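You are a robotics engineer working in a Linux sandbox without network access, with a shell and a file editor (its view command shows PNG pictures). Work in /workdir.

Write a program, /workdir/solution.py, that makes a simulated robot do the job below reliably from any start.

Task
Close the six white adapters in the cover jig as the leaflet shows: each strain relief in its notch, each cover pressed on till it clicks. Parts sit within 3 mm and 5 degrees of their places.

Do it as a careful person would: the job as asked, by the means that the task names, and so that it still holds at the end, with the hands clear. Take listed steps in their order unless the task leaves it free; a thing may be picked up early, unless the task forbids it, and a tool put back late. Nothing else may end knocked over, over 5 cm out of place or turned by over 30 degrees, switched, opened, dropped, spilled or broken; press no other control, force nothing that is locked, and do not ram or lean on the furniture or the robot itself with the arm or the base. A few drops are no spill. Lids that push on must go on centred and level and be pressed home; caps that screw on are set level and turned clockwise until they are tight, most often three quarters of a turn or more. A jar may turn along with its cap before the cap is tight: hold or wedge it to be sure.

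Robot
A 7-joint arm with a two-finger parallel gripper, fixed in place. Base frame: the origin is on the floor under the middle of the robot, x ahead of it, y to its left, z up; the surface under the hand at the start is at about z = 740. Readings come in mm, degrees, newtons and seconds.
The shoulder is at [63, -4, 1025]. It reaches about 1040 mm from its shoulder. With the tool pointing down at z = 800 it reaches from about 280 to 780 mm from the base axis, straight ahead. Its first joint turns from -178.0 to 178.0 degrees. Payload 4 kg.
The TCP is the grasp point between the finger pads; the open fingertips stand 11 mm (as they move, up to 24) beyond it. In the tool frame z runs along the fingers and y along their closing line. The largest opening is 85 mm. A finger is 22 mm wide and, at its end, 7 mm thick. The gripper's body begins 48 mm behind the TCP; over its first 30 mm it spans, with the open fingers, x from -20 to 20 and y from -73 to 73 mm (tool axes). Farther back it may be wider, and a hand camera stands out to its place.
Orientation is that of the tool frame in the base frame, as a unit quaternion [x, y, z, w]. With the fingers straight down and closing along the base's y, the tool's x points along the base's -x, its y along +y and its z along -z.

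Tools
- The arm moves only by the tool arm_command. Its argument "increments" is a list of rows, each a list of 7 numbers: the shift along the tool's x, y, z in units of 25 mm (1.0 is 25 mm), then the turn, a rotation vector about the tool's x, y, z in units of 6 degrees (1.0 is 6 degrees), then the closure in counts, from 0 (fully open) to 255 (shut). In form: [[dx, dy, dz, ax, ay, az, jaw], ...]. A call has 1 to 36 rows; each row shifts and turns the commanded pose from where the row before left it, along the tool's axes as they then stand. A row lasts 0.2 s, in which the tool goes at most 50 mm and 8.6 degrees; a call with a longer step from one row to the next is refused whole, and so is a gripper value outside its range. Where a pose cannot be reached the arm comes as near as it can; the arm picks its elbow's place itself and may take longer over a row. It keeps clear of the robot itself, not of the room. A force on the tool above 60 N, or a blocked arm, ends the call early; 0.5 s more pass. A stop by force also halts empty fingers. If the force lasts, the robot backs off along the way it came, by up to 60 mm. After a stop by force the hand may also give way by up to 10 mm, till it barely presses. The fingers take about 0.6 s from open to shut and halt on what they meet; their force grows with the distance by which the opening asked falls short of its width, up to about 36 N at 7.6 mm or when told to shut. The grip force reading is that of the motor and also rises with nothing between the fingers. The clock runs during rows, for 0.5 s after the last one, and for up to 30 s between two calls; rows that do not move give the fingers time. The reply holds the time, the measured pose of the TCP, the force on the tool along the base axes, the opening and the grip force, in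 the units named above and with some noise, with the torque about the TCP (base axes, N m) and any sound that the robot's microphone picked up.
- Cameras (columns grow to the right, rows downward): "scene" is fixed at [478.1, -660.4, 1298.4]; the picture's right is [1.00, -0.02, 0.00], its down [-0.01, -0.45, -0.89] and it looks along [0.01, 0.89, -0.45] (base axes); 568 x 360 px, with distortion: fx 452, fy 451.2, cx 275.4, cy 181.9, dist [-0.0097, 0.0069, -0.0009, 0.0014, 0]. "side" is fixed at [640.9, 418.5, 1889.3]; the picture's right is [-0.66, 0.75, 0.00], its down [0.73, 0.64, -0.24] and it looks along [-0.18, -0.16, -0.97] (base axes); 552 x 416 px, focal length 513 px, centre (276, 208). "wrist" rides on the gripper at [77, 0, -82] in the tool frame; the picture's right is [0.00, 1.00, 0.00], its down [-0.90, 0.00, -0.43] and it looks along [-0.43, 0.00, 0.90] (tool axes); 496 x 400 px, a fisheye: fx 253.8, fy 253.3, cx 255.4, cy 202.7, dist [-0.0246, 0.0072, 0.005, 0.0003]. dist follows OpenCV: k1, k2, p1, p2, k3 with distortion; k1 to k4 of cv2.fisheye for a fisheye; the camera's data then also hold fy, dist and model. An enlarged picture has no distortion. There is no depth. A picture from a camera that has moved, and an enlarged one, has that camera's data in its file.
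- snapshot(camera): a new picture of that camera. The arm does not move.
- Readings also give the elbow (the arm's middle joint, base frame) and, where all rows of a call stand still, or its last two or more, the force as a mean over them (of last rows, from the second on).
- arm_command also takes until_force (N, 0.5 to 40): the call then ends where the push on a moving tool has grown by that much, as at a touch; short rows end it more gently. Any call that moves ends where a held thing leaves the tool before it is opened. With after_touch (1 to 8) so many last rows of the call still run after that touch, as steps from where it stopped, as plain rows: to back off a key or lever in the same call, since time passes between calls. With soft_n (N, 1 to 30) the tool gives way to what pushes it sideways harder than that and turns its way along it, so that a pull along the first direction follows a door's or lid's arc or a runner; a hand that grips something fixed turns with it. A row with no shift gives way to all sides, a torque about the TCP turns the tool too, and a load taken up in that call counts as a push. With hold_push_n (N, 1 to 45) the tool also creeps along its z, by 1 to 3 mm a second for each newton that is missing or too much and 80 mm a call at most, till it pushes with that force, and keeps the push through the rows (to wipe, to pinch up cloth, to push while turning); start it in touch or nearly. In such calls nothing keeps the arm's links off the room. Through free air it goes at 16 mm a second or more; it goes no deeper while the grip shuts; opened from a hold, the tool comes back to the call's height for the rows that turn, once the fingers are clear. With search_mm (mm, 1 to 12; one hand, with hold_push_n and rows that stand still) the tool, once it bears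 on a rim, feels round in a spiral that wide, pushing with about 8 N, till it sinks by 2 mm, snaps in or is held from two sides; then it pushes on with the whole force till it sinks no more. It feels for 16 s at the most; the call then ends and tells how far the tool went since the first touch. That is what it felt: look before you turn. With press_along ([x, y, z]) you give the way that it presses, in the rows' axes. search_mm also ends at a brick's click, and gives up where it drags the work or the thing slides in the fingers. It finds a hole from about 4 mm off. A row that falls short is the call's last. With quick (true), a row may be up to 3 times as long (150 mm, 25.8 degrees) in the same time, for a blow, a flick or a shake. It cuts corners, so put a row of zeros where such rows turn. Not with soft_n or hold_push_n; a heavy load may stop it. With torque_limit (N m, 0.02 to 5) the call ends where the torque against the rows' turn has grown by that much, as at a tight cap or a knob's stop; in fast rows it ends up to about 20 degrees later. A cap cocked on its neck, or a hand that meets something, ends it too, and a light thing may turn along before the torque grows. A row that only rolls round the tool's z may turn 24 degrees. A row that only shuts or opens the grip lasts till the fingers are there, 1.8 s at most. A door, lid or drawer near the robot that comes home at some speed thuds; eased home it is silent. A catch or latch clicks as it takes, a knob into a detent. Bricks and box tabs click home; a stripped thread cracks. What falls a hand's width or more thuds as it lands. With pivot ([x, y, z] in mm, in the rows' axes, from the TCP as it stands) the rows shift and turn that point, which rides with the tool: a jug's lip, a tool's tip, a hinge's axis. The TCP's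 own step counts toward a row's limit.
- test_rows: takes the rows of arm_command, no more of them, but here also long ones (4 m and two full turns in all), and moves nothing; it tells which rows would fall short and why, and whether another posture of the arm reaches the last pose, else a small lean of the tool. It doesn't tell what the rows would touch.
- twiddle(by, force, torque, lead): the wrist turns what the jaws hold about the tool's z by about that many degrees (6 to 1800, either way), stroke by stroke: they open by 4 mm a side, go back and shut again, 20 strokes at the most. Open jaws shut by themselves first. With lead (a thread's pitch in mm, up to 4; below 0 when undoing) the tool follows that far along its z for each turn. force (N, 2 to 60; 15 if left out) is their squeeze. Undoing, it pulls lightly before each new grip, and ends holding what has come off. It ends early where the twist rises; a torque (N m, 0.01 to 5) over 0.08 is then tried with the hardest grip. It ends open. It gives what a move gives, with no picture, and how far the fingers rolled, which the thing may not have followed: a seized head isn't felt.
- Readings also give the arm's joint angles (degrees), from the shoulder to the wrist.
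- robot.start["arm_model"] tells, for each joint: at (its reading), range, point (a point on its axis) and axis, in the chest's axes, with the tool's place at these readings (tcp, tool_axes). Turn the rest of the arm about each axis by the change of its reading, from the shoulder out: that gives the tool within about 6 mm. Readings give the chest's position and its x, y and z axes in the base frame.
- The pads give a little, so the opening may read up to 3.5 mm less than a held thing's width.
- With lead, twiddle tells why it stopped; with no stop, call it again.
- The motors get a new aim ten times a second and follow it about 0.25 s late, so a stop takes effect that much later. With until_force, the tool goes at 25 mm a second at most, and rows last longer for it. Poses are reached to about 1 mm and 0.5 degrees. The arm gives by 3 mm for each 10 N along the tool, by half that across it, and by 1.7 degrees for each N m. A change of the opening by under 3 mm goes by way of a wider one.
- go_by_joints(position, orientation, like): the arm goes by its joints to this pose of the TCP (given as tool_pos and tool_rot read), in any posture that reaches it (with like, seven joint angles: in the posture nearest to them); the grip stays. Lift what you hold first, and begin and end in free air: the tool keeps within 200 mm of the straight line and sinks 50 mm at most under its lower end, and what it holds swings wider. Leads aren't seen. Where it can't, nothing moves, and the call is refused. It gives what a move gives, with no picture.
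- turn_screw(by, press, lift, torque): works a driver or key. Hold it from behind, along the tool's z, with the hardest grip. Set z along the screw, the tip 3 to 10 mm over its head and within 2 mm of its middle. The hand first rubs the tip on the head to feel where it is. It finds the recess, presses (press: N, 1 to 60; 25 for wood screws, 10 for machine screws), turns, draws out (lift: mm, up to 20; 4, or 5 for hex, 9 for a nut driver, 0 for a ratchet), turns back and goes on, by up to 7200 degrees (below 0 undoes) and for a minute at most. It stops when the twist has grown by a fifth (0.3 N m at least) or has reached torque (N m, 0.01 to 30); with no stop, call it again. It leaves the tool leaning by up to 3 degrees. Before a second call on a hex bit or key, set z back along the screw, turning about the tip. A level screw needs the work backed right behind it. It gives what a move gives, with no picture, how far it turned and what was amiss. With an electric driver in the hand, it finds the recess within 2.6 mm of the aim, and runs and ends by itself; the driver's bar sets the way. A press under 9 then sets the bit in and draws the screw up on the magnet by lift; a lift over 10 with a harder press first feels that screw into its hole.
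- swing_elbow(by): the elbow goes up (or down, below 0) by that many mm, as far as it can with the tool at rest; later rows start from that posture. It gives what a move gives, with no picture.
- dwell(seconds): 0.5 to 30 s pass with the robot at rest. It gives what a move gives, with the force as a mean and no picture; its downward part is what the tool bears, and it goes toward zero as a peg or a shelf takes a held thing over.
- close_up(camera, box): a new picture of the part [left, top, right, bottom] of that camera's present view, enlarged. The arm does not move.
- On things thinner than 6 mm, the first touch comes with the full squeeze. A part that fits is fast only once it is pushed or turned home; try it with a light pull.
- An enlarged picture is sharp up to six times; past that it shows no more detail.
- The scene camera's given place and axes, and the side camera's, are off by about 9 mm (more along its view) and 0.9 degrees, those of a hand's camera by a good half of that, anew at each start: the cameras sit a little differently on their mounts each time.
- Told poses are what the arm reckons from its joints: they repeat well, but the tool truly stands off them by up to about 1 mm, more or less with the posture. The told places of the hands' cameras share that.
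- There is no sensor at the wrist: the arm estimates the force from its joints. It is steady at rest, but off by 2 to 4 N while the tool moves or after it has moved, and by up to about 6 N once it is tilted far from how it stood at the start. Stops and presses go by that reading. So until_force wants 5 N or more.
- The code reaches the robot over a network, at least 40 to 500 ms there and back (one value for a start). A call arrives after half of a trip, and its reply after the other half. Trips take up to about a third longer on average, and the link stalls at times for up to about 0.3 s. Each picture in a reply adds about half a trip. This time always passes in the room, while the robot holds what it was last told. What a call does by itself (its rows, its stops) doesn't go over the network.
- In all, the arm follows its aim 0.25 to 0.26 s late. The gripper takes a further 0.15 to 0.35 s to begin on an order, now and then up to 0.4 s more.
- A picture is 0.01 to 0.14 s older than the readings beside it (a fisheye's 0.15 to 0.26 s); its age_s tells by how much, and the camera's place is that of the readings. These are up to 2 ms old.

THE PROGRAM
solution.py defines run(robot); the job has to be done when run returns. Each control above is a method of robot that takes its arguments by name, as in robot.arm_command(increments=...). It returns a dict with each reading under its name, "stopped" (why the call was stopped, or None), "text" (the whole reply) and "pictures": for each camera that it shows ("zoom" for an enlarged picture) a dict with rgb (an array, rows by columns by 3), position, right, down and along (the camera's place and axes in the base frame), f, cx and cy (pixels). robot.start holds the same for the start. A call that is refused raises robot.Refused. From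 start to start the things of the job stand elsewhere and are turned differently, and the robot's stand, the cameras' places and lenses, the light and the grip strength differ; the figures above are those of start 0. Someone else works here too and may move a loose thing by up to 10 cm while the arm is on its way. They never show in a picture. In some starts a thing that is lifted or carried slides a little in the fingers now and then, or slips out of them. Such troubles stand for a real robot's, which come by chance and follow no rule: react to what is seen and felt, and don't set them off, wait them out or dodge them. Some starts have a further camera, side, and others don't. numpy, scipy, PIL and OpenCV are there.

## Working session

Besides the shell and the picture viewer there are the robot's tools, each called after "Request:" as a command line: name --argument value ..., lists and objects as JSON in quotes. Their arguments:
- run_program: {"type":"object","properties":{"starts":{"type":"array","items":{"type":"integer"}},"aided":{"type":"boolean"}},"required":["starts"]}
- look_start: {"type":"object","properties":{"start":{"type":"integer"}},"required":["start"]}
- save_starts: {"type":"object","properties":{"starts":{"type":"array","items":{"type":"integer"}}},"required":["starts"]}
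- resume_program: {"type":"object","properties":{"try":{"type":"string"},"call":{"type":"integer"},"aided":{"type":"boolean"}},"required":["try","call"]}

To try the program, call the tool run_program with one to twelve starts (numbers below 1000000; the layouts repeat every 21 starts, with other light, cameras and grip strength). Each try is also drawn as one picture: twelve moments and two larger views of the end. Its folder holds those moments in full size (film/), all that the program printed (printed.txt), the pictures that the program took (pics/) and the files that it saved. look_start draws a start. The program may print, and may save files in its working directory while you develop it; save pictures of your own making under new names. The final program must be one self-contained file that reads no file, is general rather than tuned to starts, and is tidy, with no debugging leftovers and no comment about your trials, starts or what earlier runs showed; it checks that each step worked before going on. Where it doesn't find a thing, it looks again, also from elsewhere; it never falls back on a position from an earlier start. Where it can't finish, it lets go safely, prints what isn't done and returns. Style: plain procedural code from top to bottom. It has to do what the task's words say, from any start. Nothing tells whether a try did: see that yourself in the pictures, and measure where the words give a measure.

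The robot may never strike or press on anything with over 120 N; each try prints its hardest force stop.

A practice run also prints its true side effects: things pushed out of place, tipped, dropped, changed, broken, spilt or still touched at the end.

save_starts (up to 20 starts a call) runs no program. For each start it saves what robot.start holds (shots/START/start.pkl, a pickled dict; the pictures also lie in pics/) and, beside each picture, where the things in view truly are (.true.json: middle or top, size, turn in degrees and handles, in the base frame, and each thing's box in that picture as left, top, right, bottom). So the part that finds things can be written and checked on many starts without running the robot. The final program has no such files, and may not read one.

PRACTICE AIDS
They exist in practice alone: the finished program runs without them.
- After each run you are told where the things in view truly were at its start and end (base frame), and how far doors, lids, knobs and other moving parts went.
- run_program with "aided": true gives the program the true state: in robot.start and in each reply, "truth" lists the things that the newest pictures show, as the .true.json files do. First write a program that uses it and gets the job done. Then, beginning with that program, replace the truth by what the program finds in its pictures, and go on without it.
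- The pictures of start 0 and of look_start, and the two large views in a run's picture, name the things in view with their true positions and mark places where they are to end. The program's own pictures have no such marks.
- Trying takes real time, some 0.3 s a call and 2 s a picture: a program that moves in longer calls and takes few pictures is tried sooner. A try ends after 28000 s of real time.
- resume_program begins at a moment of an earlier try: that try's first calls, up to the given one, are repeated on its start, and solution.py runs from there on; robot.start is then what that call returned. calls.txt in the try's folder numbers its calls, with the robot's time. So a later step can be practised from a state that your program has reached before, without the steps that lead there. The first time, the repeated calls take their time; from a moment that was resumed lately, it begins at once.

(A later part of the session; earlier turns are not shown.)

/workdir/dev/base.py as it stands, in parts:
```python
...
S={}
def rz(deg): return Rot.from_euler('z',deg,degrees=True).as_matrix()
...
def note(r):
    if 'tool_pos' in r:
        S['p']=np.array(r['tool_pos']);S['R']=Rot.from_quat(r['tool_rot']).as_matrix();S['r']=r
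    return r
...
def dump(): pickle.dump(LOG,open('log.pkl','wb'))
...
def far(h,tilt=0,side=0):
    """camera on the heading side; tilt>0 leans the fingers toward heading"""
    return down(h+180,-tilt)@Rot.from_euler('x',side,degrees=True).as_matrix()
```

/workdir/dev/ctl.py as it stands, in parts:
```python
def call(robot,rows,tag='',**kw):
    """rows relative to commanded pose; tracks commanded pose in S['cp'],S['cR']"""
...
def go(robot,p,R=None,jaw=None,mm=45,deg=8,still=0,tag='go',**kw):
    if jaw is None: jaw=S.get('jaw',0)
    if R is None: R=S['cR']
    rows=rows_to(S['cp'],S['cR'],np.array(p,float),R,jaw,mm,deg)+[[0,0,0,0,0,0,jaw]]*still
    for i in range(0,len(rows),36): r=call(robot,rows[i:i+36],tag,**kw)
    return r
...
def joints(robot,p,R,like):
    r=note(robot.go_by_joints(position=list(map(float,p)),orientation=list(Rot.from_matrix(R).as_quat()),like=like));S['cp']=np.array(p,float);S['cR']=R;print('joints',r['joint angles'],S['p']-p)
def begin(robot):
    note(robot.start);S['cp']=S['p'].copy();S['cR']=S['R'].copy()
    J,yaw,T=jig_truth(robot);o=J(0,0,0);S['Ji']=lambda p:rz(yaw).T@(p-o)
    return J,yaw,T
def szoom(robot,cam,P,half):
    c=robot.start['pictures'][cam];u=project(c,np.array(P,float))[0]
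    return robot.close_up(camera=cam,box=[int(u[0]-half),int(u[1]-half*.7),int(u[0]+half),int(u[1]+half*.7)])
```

View /workdir/my/a.png

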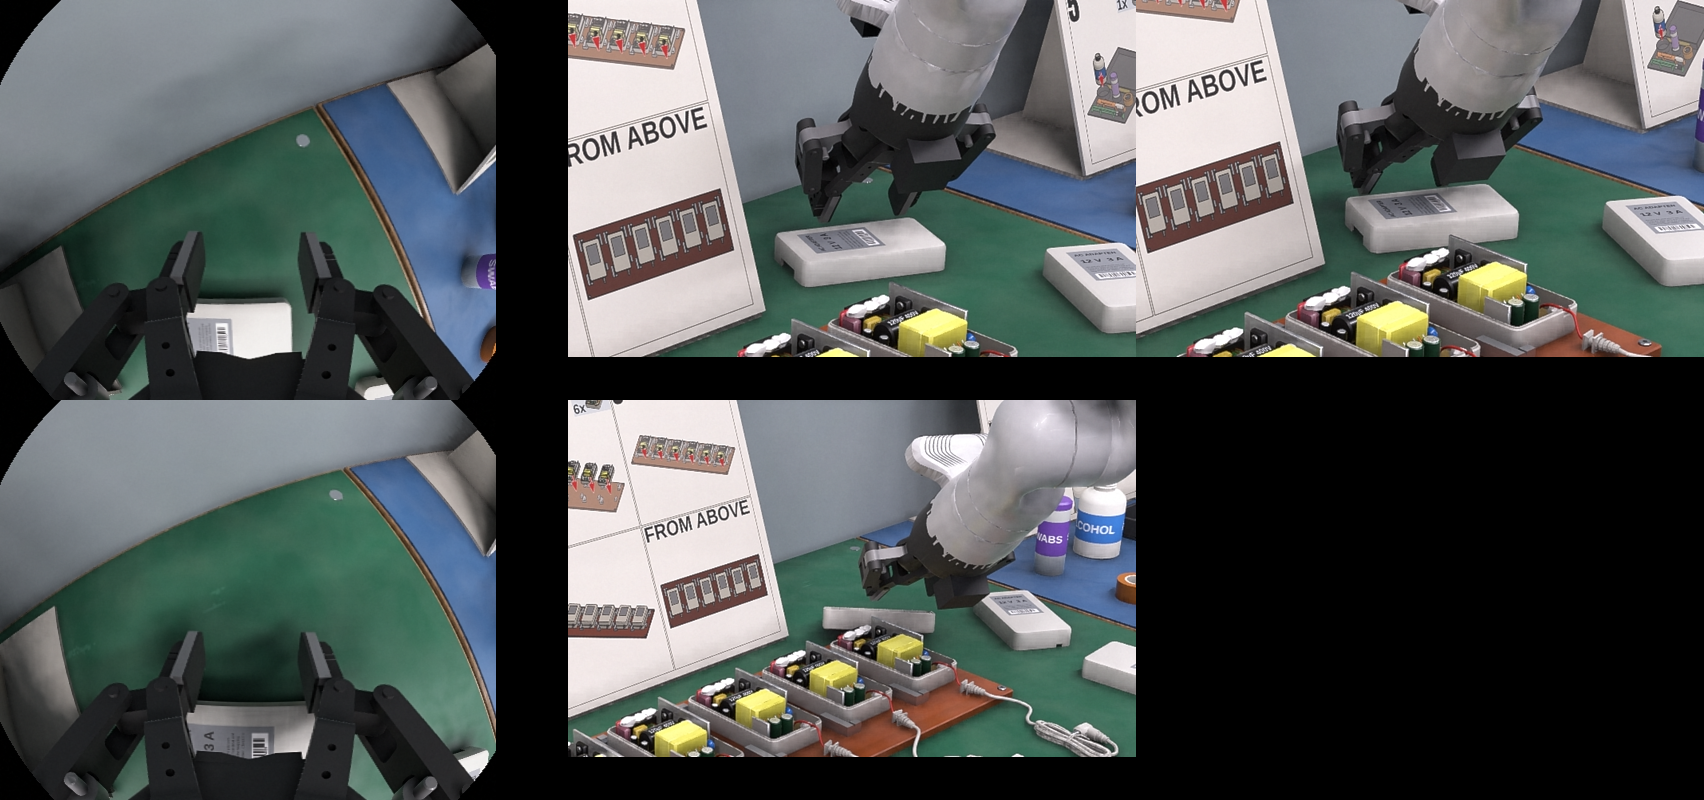

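```bash
cd /workdir; cat > dev/e6.py <<'E'
def run(robot):
    J,yaw,T=begin(robot)
    def cov(): 
        t=[t for t in robot.snapshot(camera='wrist')['truth'] if 'cover' in t['name']][-1];print('COVER',t['centre'],t['yaw'],t['tilt']);return np.array(t['centre'],float)
    c=np.array(T[-1]['centre']);c[2]=0
    h=np.degrees(np.arctan2(c[1],c[0]-60));u=rz(h)[:,0]
    R=far(h,38)
    def tcp(edge,R): return edge-21*R[:,2]+11*R[:,0]
    joints(robot,c-u*200+[0,0,950],far(h,20),[h,30,0,70,0,50,0])
    cov()
    go(robot,tcp(c+[0,0,790],R),R,jaw=105,still=2)
    c=cov();c[2]=0
    go(robot,tcp(c+[0,0,770],R),R,jaw=105,still=2)
    go(robot,tcp(c+[0,0,750],R),R,mm=2,until_force=6)
    call(robot,[[*(R.T@[0,0,-3/25]),0,0,0,105]]+[[0,0,0,0,0,0,105]]*2,'press')
    szoom(robot,'scene',c+[0,0,800],60)
    szoom(robot,'side',c+[0,0,800],60)
    d=rz(yaw)@[0.5,-0.87,0]
    for i in range(3):
        go(robot,S['cp']+d*15,mm=5,still=2);cov()
    go(robot,S['cp'],rz(15)@R,deg=3,still=2);cov()
    go(robot,S['cp']-d*30,mm=5,still=2);cov()
    go(robot,S['cp']+[0,0,40],mm=10,still=2)
    cov()
    dump()
E
cat dev/base.py dev/ctl.py dev/e6.py > solution.py
```

```text
(no output)
```

Request:
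run_program --starts '[10]' --aided true

```text
start 10: the program ran to its end; ended at 33 s after 21 calls; force stops 0; side effects: none; picture: runs/011_start10/film.png
truly, at the start (base frame, mm): open white adapter middle [366.0, 571.0, 764.0], turned -45.0 degrees; open white adapter middle [426.0, 510.0, 764.0], turned -45.0 degrees; open white adapter middle [487.0, 449.0, 764.0], turned -45.0 degrees; open white adapter middle [548.0, 388.0, 764.0], turned -45.0 degrees; open white adapter middle [609.0, 327.0, 764.0], turned -45.0 degrees; open white adapter middle [670.0, 267.0, 764.0], turned -45.0 degrees; white strain relief middle [318.0, 507.0, 753.0], turned -57.0 degrees; white strain relief middle [383.0, 442.0, 753.0], turned -35.0 degrees; white strain relief middle [440.0, 385.0, 753.0], turned -53.0 degrees; white strain relief middle [505.0, 320.0, 753.0], turned -31.0 degrees; white strain relief middle [561.0, 264.0, 753.0], turned -55.0 degrees; white strain relief middle [626.0, 199.0, 753.0], turned -36.0 degrees; white adapter cover middle [186.0, 541.0, 749.0], turned -134.0 degrees; white adapter cover middle [262.0, 670.0, 749.0], turned -129.0 degrees; white adapter cover middle [356.0, 786.0, 749.0], turned -20.0 degrees; white adapter cover middle [911.0, 289.0, 749.0], turned 24.0 degrees
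truly, at the end (base frame, mm): open white adapter middle [366.0, 571.0, 764.0], turned -45.0 degrees; open white adapter middle [426.0, 510.0, 764.0], turned -45.0 degrees; open white adapter middle [487.0, 449.0, 764.0], turned -45.0 degrees; open white adapter middle [548.0, 388.0, 764.0], turned -45.0 degrees; open white adapter middle [609.0, 327.0, 764.0], turned -45.0 degrees; open white adapter middle [670.0, 267.0, 764.0], turned -45.0 degrees; white strain relief middle [318.0, 507.0, 753.0], turned -57.0 degrees; white strain relief middle [383.0, 442.0, 753.0], turned -35.0 degrees; white strain relief middle [440.0, 385.0, 753.0], turned -53.0 degrees; white strain relief middle [505.0, 320.0, 753.0], turned -31.0 degrees; white strain relief middle [561.0, 264.0, 753.0], turned -55.0 degrees; white strain relief middle [626.0, 199.0, 753.0], turned -36.0 degrees; white adapter cover middle [186.0, 541.0, 749.0], turned -134.0 degrees; white adapter cover middle [262.0, 670.0, 749.0], turned -129.0 degrees; white adapter cover middle [356.0, 786.0, 749.0], turned -20.0 degrees; white adapter cover middle [914.0, 304.0, 749.0], turned 24.0 degrees
joints [20.7, 43.7, 4.3, 62.7, -4.0, 53.7, 2.3] [ 0.17759624 -0.1872793  -0.1       ]
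COVER [911.0, 289.0, 749.0] 24.0 0
go pj [367.84 182.76 812.6 ] err [ 0.   0.2 -0.7] [ 0.14 -0.02 -0.06] F [1.45, -0.16, -0.35] M [-0.04, -0.06, 0.16] w 49.9 0.2 []
COVER [911.0, 289.0, 749.0] 24.0 0
go pj [368.12 182.9  793.  ] err [ 0.3  0.1 -0.3] [-0.01 -0.03  0.01] F [0.77, -0.31, -0.47] M [-0.02, 0.11, 0.18] w 49.9 0.1 []
go pj [367.77 182.98 781.7 ] err [0.1 0.4 0. ] [-0.01 -0.03  0.01] F [0.2, -1.0, 2.1] M [-0.09, 0.21, 0.27] w 50.4 0.3 ["stopped in row 10: the force on the tool changed by as much as was asked; the commanded pose now lies on the row's line, as far along as the tool got"]
press pj [368.05 183.26 781.6 ] err [0.5 0.4 2.9] [-0.04  0.22 -0.02] F [-0.6, -1.23, 3.17] M [-0.1, 0.11, 0.28] w 50.4 0.6 []
go pj [374.34 171.17 781.7 ] err [0.4 1.9 3. ] [ 0.22  0.25 -0.05] F [1.36, 2.26, 3.7] M [-0.17, 0.12, 0.22] w 49.9 0.0 []
COVER [911.0, 288.0, 749.0] 24.0 0
go pj [382.19 158.23 781.7 ] err [0.7 1.7 3. ] [ 0.22  0.25 -0.05] F [1.88, 2.26, 3.18] M [-0.01, 0.3, 0.2] w 50.4 0.1 []
COVER [911.0, 288.0, 749.0] 24.0 0
go pj [389.19 144.86 781.2 ] err [0.1 1.9 2.5] [0.29 0.28 0.09] F [0.4, 1.3, 2.42] M [0.06, 0.06, 0.15] w 50.8 1.2 []
COVER [911.0, 287.0, 750.0] 23.0 0
go pj [390.46 144.3  781.4 ] err [0.6 0.6 2.7] [-0.15  0.39  0.25] F [0.54, 0.41, 3.09] M [0.12, 0.14, 0.09] w 50.4 0.8 []
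COVER [906.0, 285.0, 759.0] 23.0 20
go pj [376.82 169.12 781.4 ] err [ 0.7 -1.3  2.7] [-0.11  0.17 -0.  ] F [-0.99, -2.66, 5.01] M [-0.04, 0.0, 0.04] w 50.4 0.7 []
COVER [914.0, 303.0, 749.0] 24.0 0
go pj [375.4  169.96 818.6 ] err [ 0.3  0.3 -0.1] [0.12 0.09 0.11] F [0.31, 0.23, -0.96] M [-0.07, -0.14, 0.09] w 50.4 0.1 []
COVER [914.0, 304.0, 749.0] 24.0 0
```

```bash
cd /workdir; cat > dev/e7.py <<'E'
def run(robot):
    note(robot.start)
    yaw=-45;o=np.array([411.667,383.167,0]);J=lambda x,y,z:o+rz(yaw)@np.array([x,y,z],float);S['Ji']=lambda p:rz(yaw).T@(p-o)
    h=yaw+90
    S['cp']=J(43-0.8,-0.2,810);S['cR']=far(h);S['jaw']=255
    for k in STEPS:
        dx,dy,da=np.array(DIR)*k
        go(robot,J(43-0.8+dx,0.3+dy,822),far(h+da),mm=10)
        r=go(robot,J(43-0.8+dx,0.3+dy,785),mm=1.5,until_force=8,tag='DOWN %s'%([dx,dy,da]))
        if 'snap' in r['text']: break
        r=call(robot,[[0,0,1/25,0,0,0,255]]*6+[[0,0,0,0,0,0,255]]*2,'push')
        if 'snap' in r['text']: break
        go(robot,S['cp']+[0,0,25],mm=10)
E
mk(){ (cat dev/base.py dev/ctl.py; echo "DIR=$1;STEPS=$2"; cat dev/e7.py) > solution.py; }; mk "[1,0,0]" "[4,3,2.2,1.5,1,0.5]"
```

```text
(no output)
```

Request:
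resume_program --try "runs/009_start1" --call 45

```text
start 1: the program ran to its end; ended at 75 s after 2 calls; force stops 0; side effects: white cover is still touched; picture: runs/012_start1/film.png
truly, at the start (base frame, mm): open white adapter middle [260.0, 535.0, 764.0], turned -45.0 degrees; open white adapter middle [320.0, 474.0, 764.0], turned -45.0 degrees; open white adapter middle [381.0, 414.0, 764.0], turned -45.0 degrees; open white adapter middle [442.0, 353.0, 764.0], turned -45.0 degrees; open white adapter middle [503.0, 292.0, 764.0], turned -45.0 degrees; open white adapter middle [564.0, 231.0, 764.0], turned -45.0 degrees; white strain relief middle [212.0, 472.0, 753.0], turned -57.0 degrees; white strain relief middle [276.0, 407.0, 753.0], turned -35.0 degrees; white strain relief middle [334.0, 350.0, 753.0], turned -53.0 degrees; white strain relief middle [399.0, 285.0, 753.0], turned -31.0 degrees; white strain relief middle [455.0, 228.0, 753.0], turned -55.0 degrees; white strain relief middle [520.0, 164.0, 753.0], turned -36.0 degrees; white adapter cover middle [52.0, 554.0, 749.0], turned 23.0 degrees; white adapter cover middle [151.0, 629.0, 749.0], turned 41.0 degrees; white adapter cover middle [266.0, 717.0, 749.0], turned -177.0 degrees; white adapter cover middle [608.0, 117.0, 749.0], turned -55.0 degrees
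truly, at the end (base frame, mm): open white adapter middle [260.0, 535.0, 764.0], turned -45.0 degrees; open white adapter middle [320.0, 474.0, 764.0], turned -45.0 degrees; open white adapter middle [381.0, 414.0, 764.0], turned -45.0 degrees; open white adapter middle [443.0, 353.0, 764.0], turned -45.0 degrees; open white adapter middle [503.0, 292.0, 764.0], turned -45.0 degrees; open white adapter middle [564.0, 231.0, 764.0], turned -45.0 degrees; white strain relief middle [212.0, 472.0, 753.0], turned -57.0 degrees; white strain relief middle [276.0, 407.0, 753.0], turned -35.0 degrees; white strain relief middle [334.0, 350.0, 753.0], turned -53.0 degrees; white strain relief middle [413.0, 300.0, 765.0], turned -46.0 degrees; white strain relief middle [455.0, 228.0, 753.0], turned -55.0 degrees; white strain relief middle [520.0, 164.0, 753.0], turned -36.0 degrees; white adapter cover middle [52.0, 554.0, 749.0], turned 23.0 degrees; white adapter cover middle [151.0, 629.0, 749.0], turned 41.0 degrees; white adapter cover middle [266.0, 717.0, 749.0], turned -177.0 degrees; white adapter cover middle [443.0, 353.0, 776.0], turned -45.0 degrees
go pj [ 46.24   1.04 822.1 ] err [0.6 0.5 0.1] [-0.19  0.17  0.23] F [0.2, 0.8, -1.3] M [-0.1, -0.01, -0.12] w 57.9 32.3 []
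DOWN [np.int64(4), np.int64(0), np.int64(0)] pj [4.434e+01 2.600e-01 7.907e+02] err [-1.3  1.3  0. ] [ 0.11  0.04 -0.03] F [-1.7, 2.1, 0.7] M [-0.12, 0.26, -0.11] w 57.9 32.5 ['heard: snap', "stopped in row 24: the force on the tool changed by as much as was asked; the commanded pose now lies on the row's line, as far along as the tool got"]
```

```bash
cd /workdir; mk(){ (cat dev/base.py dev/ctl.py; echo "DIR=$1;STEPS=$2"; cat dev/e7.py) > solution.py; }; mk "[0,-1,0]" "[4,3,2.2,1.5,1,0.5]"
```

```text
(no output)
```

Request:
resume_program --try "runs/009_start1" --call 45

```text
start 1: the program ran to its end; ended at 131 s after 24 calls; force stops 0; side effects: white cover is still touched; picture: runs/013_start1/film.png
truly, at the start (base frame, mm): open white adapter middle [260.0, 535.0, 764.0], turned -45.0 degrees; open white adapter middle [320.0, 474.0, 764.0], turned -45.0 degrees; open white adapter middle [381.0, 414.0, 764.0], turned -45.0 degrees; open white adapter middle [442.0, 353.0, 764.0], turned -45.0 degrees; open white adapter middle [503.0, 292.0, 764.0], turned -45.0 degrees; open white adapter middle [564.0, 231.0, 764.0], turned -45.0 degrees; white strain relief middle [212.0, 472.0, 753.0], turned -57.0 degrees; white strain relief middle [276.0, 407.0, 753.0], turned -35.0 degrees; white strain relief middle [334.0, 350.0, 753.0], turned -53.0 degrees; white strain relief middle [399.0, 285.0, 753.0], turned -31.0 degrees; white strain relief middle [455.0, 228.0, 753.0], turned -55.0 degrees; white strain relief middle [520.0, 164.0, 753.0], turned -36.0 degrees; white adapter cover middle [52.0, 554.0, 749.0], turned 23.0 degrees; white adapter cover middle [151.0, 629.0, 749.0], turned 41.0 degrees; white adapter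 cover middle [266.0, 717.0, 749.0], turned -177.0 degrees; white adapter cover middle [608.0, 117.0, 749.0], turned -55.0 degrees
truly, at the end (base frame, mm): open white adapter middle [260.0, 535.0, 764.0], turned -45.0 degrees; open white adapter middle [320.0, 474.0, 764.0], turned -45.0 degrees; open white adapter middle [381.0, 414.0, 764.0], turned -45.0 degrees; open white adapter middle [442.0, 355.0, 789.0], turned -45.0 degrees; open white adapter middle [503.0, 292.0, 764.0], turned -45.0 degrees; open white adapter middle [564.0, 231.0, 764.0], turned -45.0 degrees; white strain relief middle [212.0, 472.0, 753.0], turned -57.0 degrees; white strain relief middle [276.0, 407.0, 753.0], turned -35.0 degrees; white strain relief middle [334.0, 350.0, 753.0], turned -53.0 degrees; white strain relief middle [413.0, 302.0, 790.0], turned -44.0 degrees; white strain relief middle [455.0, 228.0, 753.0], turned -55.0 degrees; white strain relief middle [520.0, 164.0, 753.0], turned -36.0 degrees; white adapter cover middle [52.0, 554.0, 749.0], turned 23.0 degrees; white adapter cover middle [151.0, 629.0, 749.0], turned 41.0 degrees; white adapter cover middle [266.0, 717.0, 749.0], turned -177.0 degrees; white adapter cover middle [442.0, 355.0, 801.0], turned -45.0 degrees
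ine, as far along as the tool got"]
push pj [ 42.57  -1.08 790.5 ] err [0.8 0.3 5.7] [ 0.01 -0.62  0.33] F [-1.69, -0.9, 10.71] M [-0.39, 0.19, -0.01] w 57.9 32.8 []
go pj [ 42.    -1.37 809.5 ] err [ 0.2  0.5 -0.3] [-0.02 -0.26  0.33] F [0.0, 0.5, -3.0] M [-0.02, 0.12, -0.09] w 57.9 32.6 []
go pj [ 42.28  -0.94 821.7 ] err [ 0.2  0.1 -0.3] [-0.02 -0.26  0.33] F [0.4, 1.5, -2.3] M [-0.23, 0.22, -0.09] w 57.9 33.0 []
DOWN [np.float64(0.0), np.float64(-1.5), np.float64(0.0)] pj [ 4.257e+01 -3.800e-01  7.906e+02] err [0.8 0.3 0. ] [ 0.05 -0.72  0.33] F [-0.2, 0.9, 2.4] M [-0.1, 0.12, -0.03] w 57.9 32.7 ["stopped in row 24: the force on the tool changed by as much as was asked; the commanded pose now lies on the row's line, as far along as the tool got"]
push pj [ 4.257e+01 -3.800e-01  7.905e+02] err [0.8 0.3 5.9] [ 0.01 -0.62  0.33] F [-1.46, 0.05, 10.34] M [-0.6, 0.3, 0.01] w 57.9 32.8 []
go pj [ 42.14  -1.08 809.  ] err [ 0.   0.1 -0.6] [ 0.26 -0.02  0.33] F [-0.2, 0.6, -2.9] M [-0.05, -0.01, -0.13] w 57.9 32.6 []
go pj [4.243e+01 5.000e-02 8.223e+02] err [0.7 0.4 0.3] [0.21 0.09 0.33] F [0.4, 1.1, -3.8] M [-0.18, 0.08, -0.09] w 57.9 32.4 []
DOWN [np.int64(0), np.int64(-1), np.int64(0)] pj [4.243e+01 1.900e-01 7.907e+02] err [0.8 0.5 0. ] [-0.04 -0.51  0.44] F [0.8, -0.3, 0.9] M [0.04, 0.17, -0.02] w 57.9 32.3 ["stopped in row 25: the force on the tool changed by as much as was asked; the commanded pose now lies on the row's line, as far along as the tool got"]
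push pj [4.271e+01 1.900e-01 7.905e+02] err [1.  0.3 5.8] [-0.04 -0.51  0.23] F [-0.56, -1.76, 10.16] M [-0.24, 0.4, -0.06] w 57.9 32.6 []
go pj [ 4.137e+01 -4.500e-01  8.099e+02] err [-0.4  0.8  0.2] [ 0.15 -0.06  0.23] F [1.1, 0.0, -3.1] M [0.08, 0.11, -0.15] w 57.9 32.4 []
go pj [4.221e+01 5.400e-01 8.222e+02] err [0.5 0.5 0.2] [ 0.15 -0.06  0.23] F [0.4, 0.7, -3.6] M [-0.19, 0.23, -0.12] w 57.9 32.9 []
DOWN [np.float64(0.0), np.float64(-0.5), np.float64(0.0)] pj [ 4.228e+01 -9.000e-02  7.965e+02] err [0.1 0.  0. ] [-0.09  0.21  0.33] F [0.4, -0.1, 1.0] M [0.01, 0.19, -0.06] w 57.9 32.6 ["stopped in row 21: the force on the tool changed by as much as was asked; the commanded pose now lies on the row's line, as far along as the tool got"]
push pj [ 4.236e+01 -5.900e-01  7.953e+02] err [-0.2 -0.4  4.8] [-0.31  0.74  0.44] F [-4.68, -3.75, 10.03] M [0.09, -0.25, 0.02] w 57.9 33.2 []
go pj [ 42.21   0.82 815.9 ] err [0.7 0.7 0.4] [0.06 0.15 0.33] F [0.7, 0.5, -2.9] M [-0.06, 0.16, 0.0] w 57.9 32.9 []
```

```bash
cd /workdir; ls; ls runs; cat dev/base.py; cat dev/ctl.py; cat runs/013_start1/printed.txt | cut -c1-260 | tail -60
```

```text
dev
last.sh
my
pics
runs
shots
solution.py
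start0
tile.py
002_start1
003_start1
004_start1
005_start1
006_start1
007_start1
008_start1
009_start1
010_start10
011_start10
012_start1
013_start1
import numpy as np, cv2, time, pickle
from scipy.spatial.transform import Rotation as Rot
S={}
def rz(deg): return Rot.from_euler('z',deg,degrees=True).as_matrix()
def down(yaw,tilt=0.0):
    """tool pointing down, camera side (tool x) pointing to -heading; heading = yaw; tilt>0: fingers lean toward heading"""
    return rz(yaw)@np.diag([-1.,1,-1])@Rot.from_euler('y',-tilt,degrees=True).as_matrix()
def note(r):
    if 'tool_pos' in r:
        S['p']=np.array(r['tool_pos']);S['R']=Rot.from_quat(r['tool_rot']).as_matrix();S['r']=r
    return r
def rows_to(p0,R0,p1,R1,jaw,mm=45,deg=8):
    rv=Rot.from_matrix(R0.T@R1).as_rotvec(degrees=True)
    n=max(1,int(np.ceil(max(np.linalg.norm(p1-p0)/mm,np.linalg.norm(rv)/deg))))
    rows=[];R=R0
    for i in range(n):
        d=R.T@(p1-p0)/n
        rows.append([*map(float,d/25),*map(float,rv/n/6),jaw])
        R=R@Rot.from_rotvec(rv/n,degrees=True).as_matrix()
    return rows
def move(robot,p,R=None,jaw=None,mm=45,deg=8,still=0,**kw):
    if jaw is None: jaw=S.get('jaw',0)
    S['jaw']=jaw
    if R is None: R=S['R']
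    rows=rows_to(S['p'],S['R'],np.array(p,float),R,jaw,mm,deg)+[[0,0,0,0,0,0,jaw]]*still
    for i in range(0,len(rows),36):
        r=note(robot.arm_command(increments=rows[i:i+36],**kw))
    e=Rot.from_matrix(R.T@S['R']).as_rotvec(degrees=True)
    print('move',np.round(p,1),'err',np.round(S['p']-p,1),np.round(e,2),'F',r['contact_force'],'w',r['grip_width'],r['grasp_force'],'j',r['joint angles'],r['stopped'],r['time'])
    return r
def project(c,P):
    d=np.atleast_2d(P)-c['position']
    x,y,z=d@c['right'],d@c['down'],d@c['along']
    if c.get('model')=='fisheye':
        r=np.hypot(x,y);t=np.arctan2(r,z);k=c['dist']
        td=t*(1+k[0]*t**2+k[1]*t**4+k[2]*t**6+k[3]*t**8)
        s=td/np.maximum(r,1e-9)
        return np.c_[c['cx']+c['f']*x*s,c['cy']+c['fy']*y*s]
    return np.c_[c['cx']+c['f']*x/z,c['cy']+c.get('fy',c['f'])*y/z]
def wrist_cam(robot):
    c0=robot.start['pictures']['wrist'];R0=Rot.from_quat(robot.start['tool_rot']).as_matrix();p0=np.array(robot.start['tool_pos'])
    M=S['R']@R0.T
    c=dict(c0);c['position']=S['p']+M@(c0['position']-p0)
    for k in('right','down','along'):c[k]=M@c0[k]
    return c
LOG=[]
def zoom(robot,P,half=41,tag=''):
    u=project(wrist_cam(robot),np.array(P,float))[0]
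    u=np.clip(u,half,[496-half,400-half])
    box=[int(u[0]-half),int(u[1]-half),int(u[0]+half),int(u[1]+half)]
    r=robot.close_up(camera='wrist',box=box)
    z=r['pictures']['zoom'];LOG.append(dict(tag=tag,pic=z,p=S['p'],R=S['R'],box=box,P=P,w=S['r']['grip_width']))
    print('zoom',tag,box,z['f'])
    return z
def snap(robot,cam='wrist',tag=''):
    r=robot.snapshot(camera=cam);z=r['pictures'][cam];LOG.append(dict(tag=tag,pic=z,p=S['p'],R=S['R'],truth=r.get('truth'),w=S['r']['grip_width']));return z
def dump(): pickle.dump(LOG,open('log.pkl','wb'))
def jig_truth(robot):
    T=robot.start['truth'];T=T['things'] if isinstance(T,dict) else T
    A=[t for t in T if t['name'].startswith('open')]
    c=np.mean([t['centre'] for t in A],0);c[2]=0;yaw=A[0]['yaw']
    return (lambda x,y,z:c+rz(yaw)@np.array([x,y,z],float)),yaw,T
def roll(robot,deg):
    n=int(np.ceil(abs(deg)/20))
    r=note(robot.arm_command(increments=[[0,0,0,0,0,deg/n/6,S.get('jaw',0)]]*n));print('roll',r['joint angles'],r['stopped'])
def far(h,tilt=0,side=0):
    """camera on the heading side; tilt>0 leans the fingers toward heading"""
    return down(h+180,-tilt)@Rot.from_euler('x',side,degrees=True).as_matrix()
def call(robot,rows,tag='',**kw):
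    """rows relative to commanded pose; tracks commanded pose in S['cp'],S['cR']"""
    r=note(robot.arm_command(increments=[list(map(float,x)) for x in rows],**kw))
    p0=S['cp'].copy()
    for x in rows:
        S['cp']=S['cp']+S['cR']@np.array(x[:3])*25;S['cR']=S['cR']@Rot.from_rotvec(np.array(x[3:6])*6,degrees=True).as_matrix()
    S['jaw']=rows[-1][6]
    if r['stopped'] or 'hold_push_n' in kw:
        d=S['cp']-p0
        if np.linalg.norm(d)>0.01 and 'hold_push_n' not in kw:
            d/=np.linalg.norm(d);S['cp']=p0+d*(d@(S['p']-p0))
        else: S['cp']=S['p'].copy()
    skip=('time','tool_pos','tool_rot','contact_force','mean force','moment','grip_width','grasp_force','joint angles','elbow','joints allow','chest')
    pj=S['Ji'](S['p']) if 'Ji' in S else S['p']
    print(tag,'pj',np.round(pj,2),'err',np.round(S['p']-S['cp'],1),np.round(Rot.from_matrix(S['cR'].T@S['R']).as_rotvec(degrees=True),2),'F',r.get('mean force') or r['contact_force'],'M',r['moment'],'w',r['grip_width'],r['grasp_force'],[l for l in r['text'].split('\n') if not l.startswith(skip)])
    return r
def go(robot,p,R=None,jaw=None,mm=45,deg=8,still=0,tag='go',**kw):
    if jaw is None: jaw=S.get('jaw',0)
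    if R is None: R=S['cR']
    rows=rows_to(S['cp'],S['cR'],np.array(p,float),R,jaw,mm,deg)+[[0,0,0,0,0,0,jaw]]*still
    for i in range(0,len(rows),36): r=call(robot,rows[i:i+36],tag,**kw)
    return r
def grip(robot,jaw,n=2): return call(robot,[[0,0,0,0,0,0,jaw]]*n,'grip')
def joints(robot,p,R,like):
    r=note(robot.go_by_joints(position=list(map(float,p)),orientation=list(Rot.from_matrix(R).as_quat()),like=like));S['cp']=np.array(p,float);S['cR']=R;print('joints',r['joint angles'],S['p']-p)
def begin(robot):
    note(robot.start);S['cp']=S['p'].copy();S['cR']=S['R'].copy()
    J,yaw,T=jig_truth(robot);o=J(0,0,0);S['Ji']=lambda p:rz(yaw).T@(p-o)
    return J,yaw,T
def szoom(robot,cam,P,half):
    c=robot.start['pictures'][cam];u=project(c,np.array(P,float))[0]
    return robot.close_up(camera=cam,box=[int(u[0]-half),int(u[1]-half*.7),int(u[0]+half),int(u[1]+half*.7)])
go pj [ 42.14  -3.35 821.8 ] err [ 0.2  0.3 -0.2] [-0.15  0.06  0.23] F [0.6, 1.0, -1.5] M [-0.11, 0.11, -0.07] w 57.9 32.3 []
DOWN [np.int64(0), np.int64(-4), np.int64(0)] pj [ 41.93  -2.43 794.  ] err [0.7 1.1 0. ] [-0.42 -0.18  0.23] F [1.5, 0.7, 1.6] M [-0.17, 0.24, -0.07] w 57.9 32.5 ["stopped in row 23: the force on the tool changed by as much as was asked; the commanded pose no
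push pj [ 42.36  -2.29 793.4 ] err [1.1 0.9 5.4] [-0.17 -0.19  0.33] F [1.26, 0.5, 10.76] M [-0.46, 0.41, -0.26] w 57.9 32.6 []
go pj [ 42.    -3.77 812.  ] err [-0.2  0.1 -1. ] [0.11 0.04 0.23] F [-0.9, -0.1, -3.1] M [0.08, -0.09, 0.01] w 57.9 32.8 ['heard: snap']
go pj [ 41.86  -2.36 821.6 ] err [ 0.   0.5 -0.4] [0.11 0.04 0.23] F [0.0, -0.4, -3.2] M [0.07, 0.06, -0.09] w 57.9 32.9 []
DOWN [np.int64(0), np.int64(-3), np.int64(0)] pj [ 42.21  -1.58 791.1 ] err [0.8 0.8 0. ] [0.   0.   0.44] F [0.3, 1.3, 0.2] M [-0.15, -0.17, -0.13] w 57.9 32.5 ["stopped in row 24: the force on the tool changed by as much as was asked; the commanded pose now 
push pj [ 42.28  -1.37 790.7 ] err [1.  0.9 5.6] [-0.02 -0.26  0.44] F [0.73, 0.57, 9.66] M [-0.35, 0.13, -0.1] w 57.9 32.9 []
go pj [ 42.14  -2.64 809.6 ] err [ 0.   0.1 -0.5] [ 0.15 -0.06  0.23] F [-0.6, 0.6, -3.1] M [-0.04, -0.01, -0.08] w 57.9 33.1 []
go pj [ 42.28  -1.08 822.3 ] err [0.6 0.5 0.3] [0.11 0.04 0.33] F [-1.1, -0.5, -3.2] M [0.09, -0.11, -0.07] w 57.9 32.6 []
DOWN [np.float64(0.0), np.float64(-2.2), np.float64(0.0)] pj [ 42.57  -1.23 790.8 ] err [0.7 0.2 0. ] [ 0.03 -0.36  0.33] F [0.8, 0.9, 1.2] M [-0.2, 0.07, 0.02] w 57.9 33.2 ["stopped in row 24: the force on the tool changed by as much as was asked; the command
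push pj [ 42.57  -1.08 790.5 ] err [0.8 0.3 5.7] [ 0.01 -0.62  0.33] F [-1.69, -0.9, 10.71] M [-0.39, 0.19, -0.01] w 57.9 32.8 []
go pj [ 42.    -1.37 809.5 ] err [ 0.2  0.5 -0.3] [-0.02 -0.26  0.33] F [0.0, 0.5, -3.0] M [-0.02, 0.12, -0.09] w 57.9 32.6 []
go pj [ 42.28  -0.94 821.7 ] err [ 0.2  0.1 -0.3] [-0.02 -0.26  0.33] F [0.4, 1.5, -2.3] M [-0.23, 0.22, -0.09] w 57.9 33.0 []
DOWN [np.float64(0.0), np.float64(-1.5), np.float64(0.0)] pj [ 4.257e+01 -3.800e-01  7.906e+02] err [0.8 0.3 0. ] [ 0.05 -0.72  0.33] F [-0.2, 0.9, 2.4] M [-0.1, 0.12, -0.03] w 57.9 32.7 ["stopped in row 24: the force on the tool changed by as much as was aske
push pj [ 4.257e+01 -3.800e-01  7.905e+02] err [0.8 0.3 5.9] [ 0.01 -0.62  0.33] F [-1.46, 0.05, 10.34] M [-0.6, 0.3, 0.01] w 57.9 32.8 []
go pj [ 42.14  -1.08 809.  ] err [ 0.   0.1 -0.6] [ 0.26 -0.02  0.33] F [-0.2, 0.6, -2.9] M [-0.05, -0.01, -0.13] w 57.9 32.6 []
go pj [4.243e+01 5.000e-02 8.223e+02] err [0.7 0.4 0.3] [0.21 0.09 0.33] F [0.4, 1.1, -3.8] M [-0.18, 0.08, -0.09] w 57.9 32.4 []
DOWN [np.int64(0), np.int64(-1), np.int64(0)] pj [4.243e+01 1.900e-01 7.907e+02] err [0.8 0.5 0. ] [-0.04 -0.51  0.44] F [0.8, -0.3, 0.9] M [0.04, 0.17, -0.02] w 57.9 32.3 ["stopped in row 25: the force on the tool changed by as much as was asked; the commande
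push pj [4.271e+01 1.900e-01 7.905e+02] err [1.  0.3 5.8] [-0.04 -0.51  0.23] F [-0.56, -1.76, 10.16] M [-0.24, 0.4, -0.06] w 57.9 32.6 []
go pj [ 4.137e+01 -4.500e-01  8.099e+02] err [-0.4  0.8  0.2] [ 0.15 -0.06  0.23] F [1.1, 0.0, -3.1] M [0.08, 0.11, -0.15] w 57.9 32.4 []
go pj [4.221e+01 5.400e-01 8.222e+02] err [0.5 0.5 0.2] [ 0.15 -0.06  0.23] F [0.4, 0.7, -3.6] M [-0.19, 0.23, -0.12] w 57.9 32.9 []
DOWN [np.float64(0.0), np.float64(-0.5), np.float64(0.0)] pj [ 4.228e+01 -9.000e-02  7.965e+02] err [0.1 0.  0. ] [-0.09  0.21  0.33] F [0.4, -0.1, 1.0] M [0.01, 0.19, -0.06] w 57.9 32.6 ["stopped in row 21: the force on the tool changed by as much as was aske
push pj [ 4.236e+01 -5.900e-01  7.953e+02] err [-0.2 -0.4  4.8] [-0.31  0.74  0.44] F [-4.68, -3.75, 10.03] M [0.09, -0.25, 0.02] w 57.9 33.2 []
go pj [ 42.21   0.82 815.9 ] err [0.7 0.7 0.4] [0.06 0.15 0.33] F [0.7, 0.5, -2.9] M [-0.06, 0.16, 0.0] w 57.9 32.9 []
```

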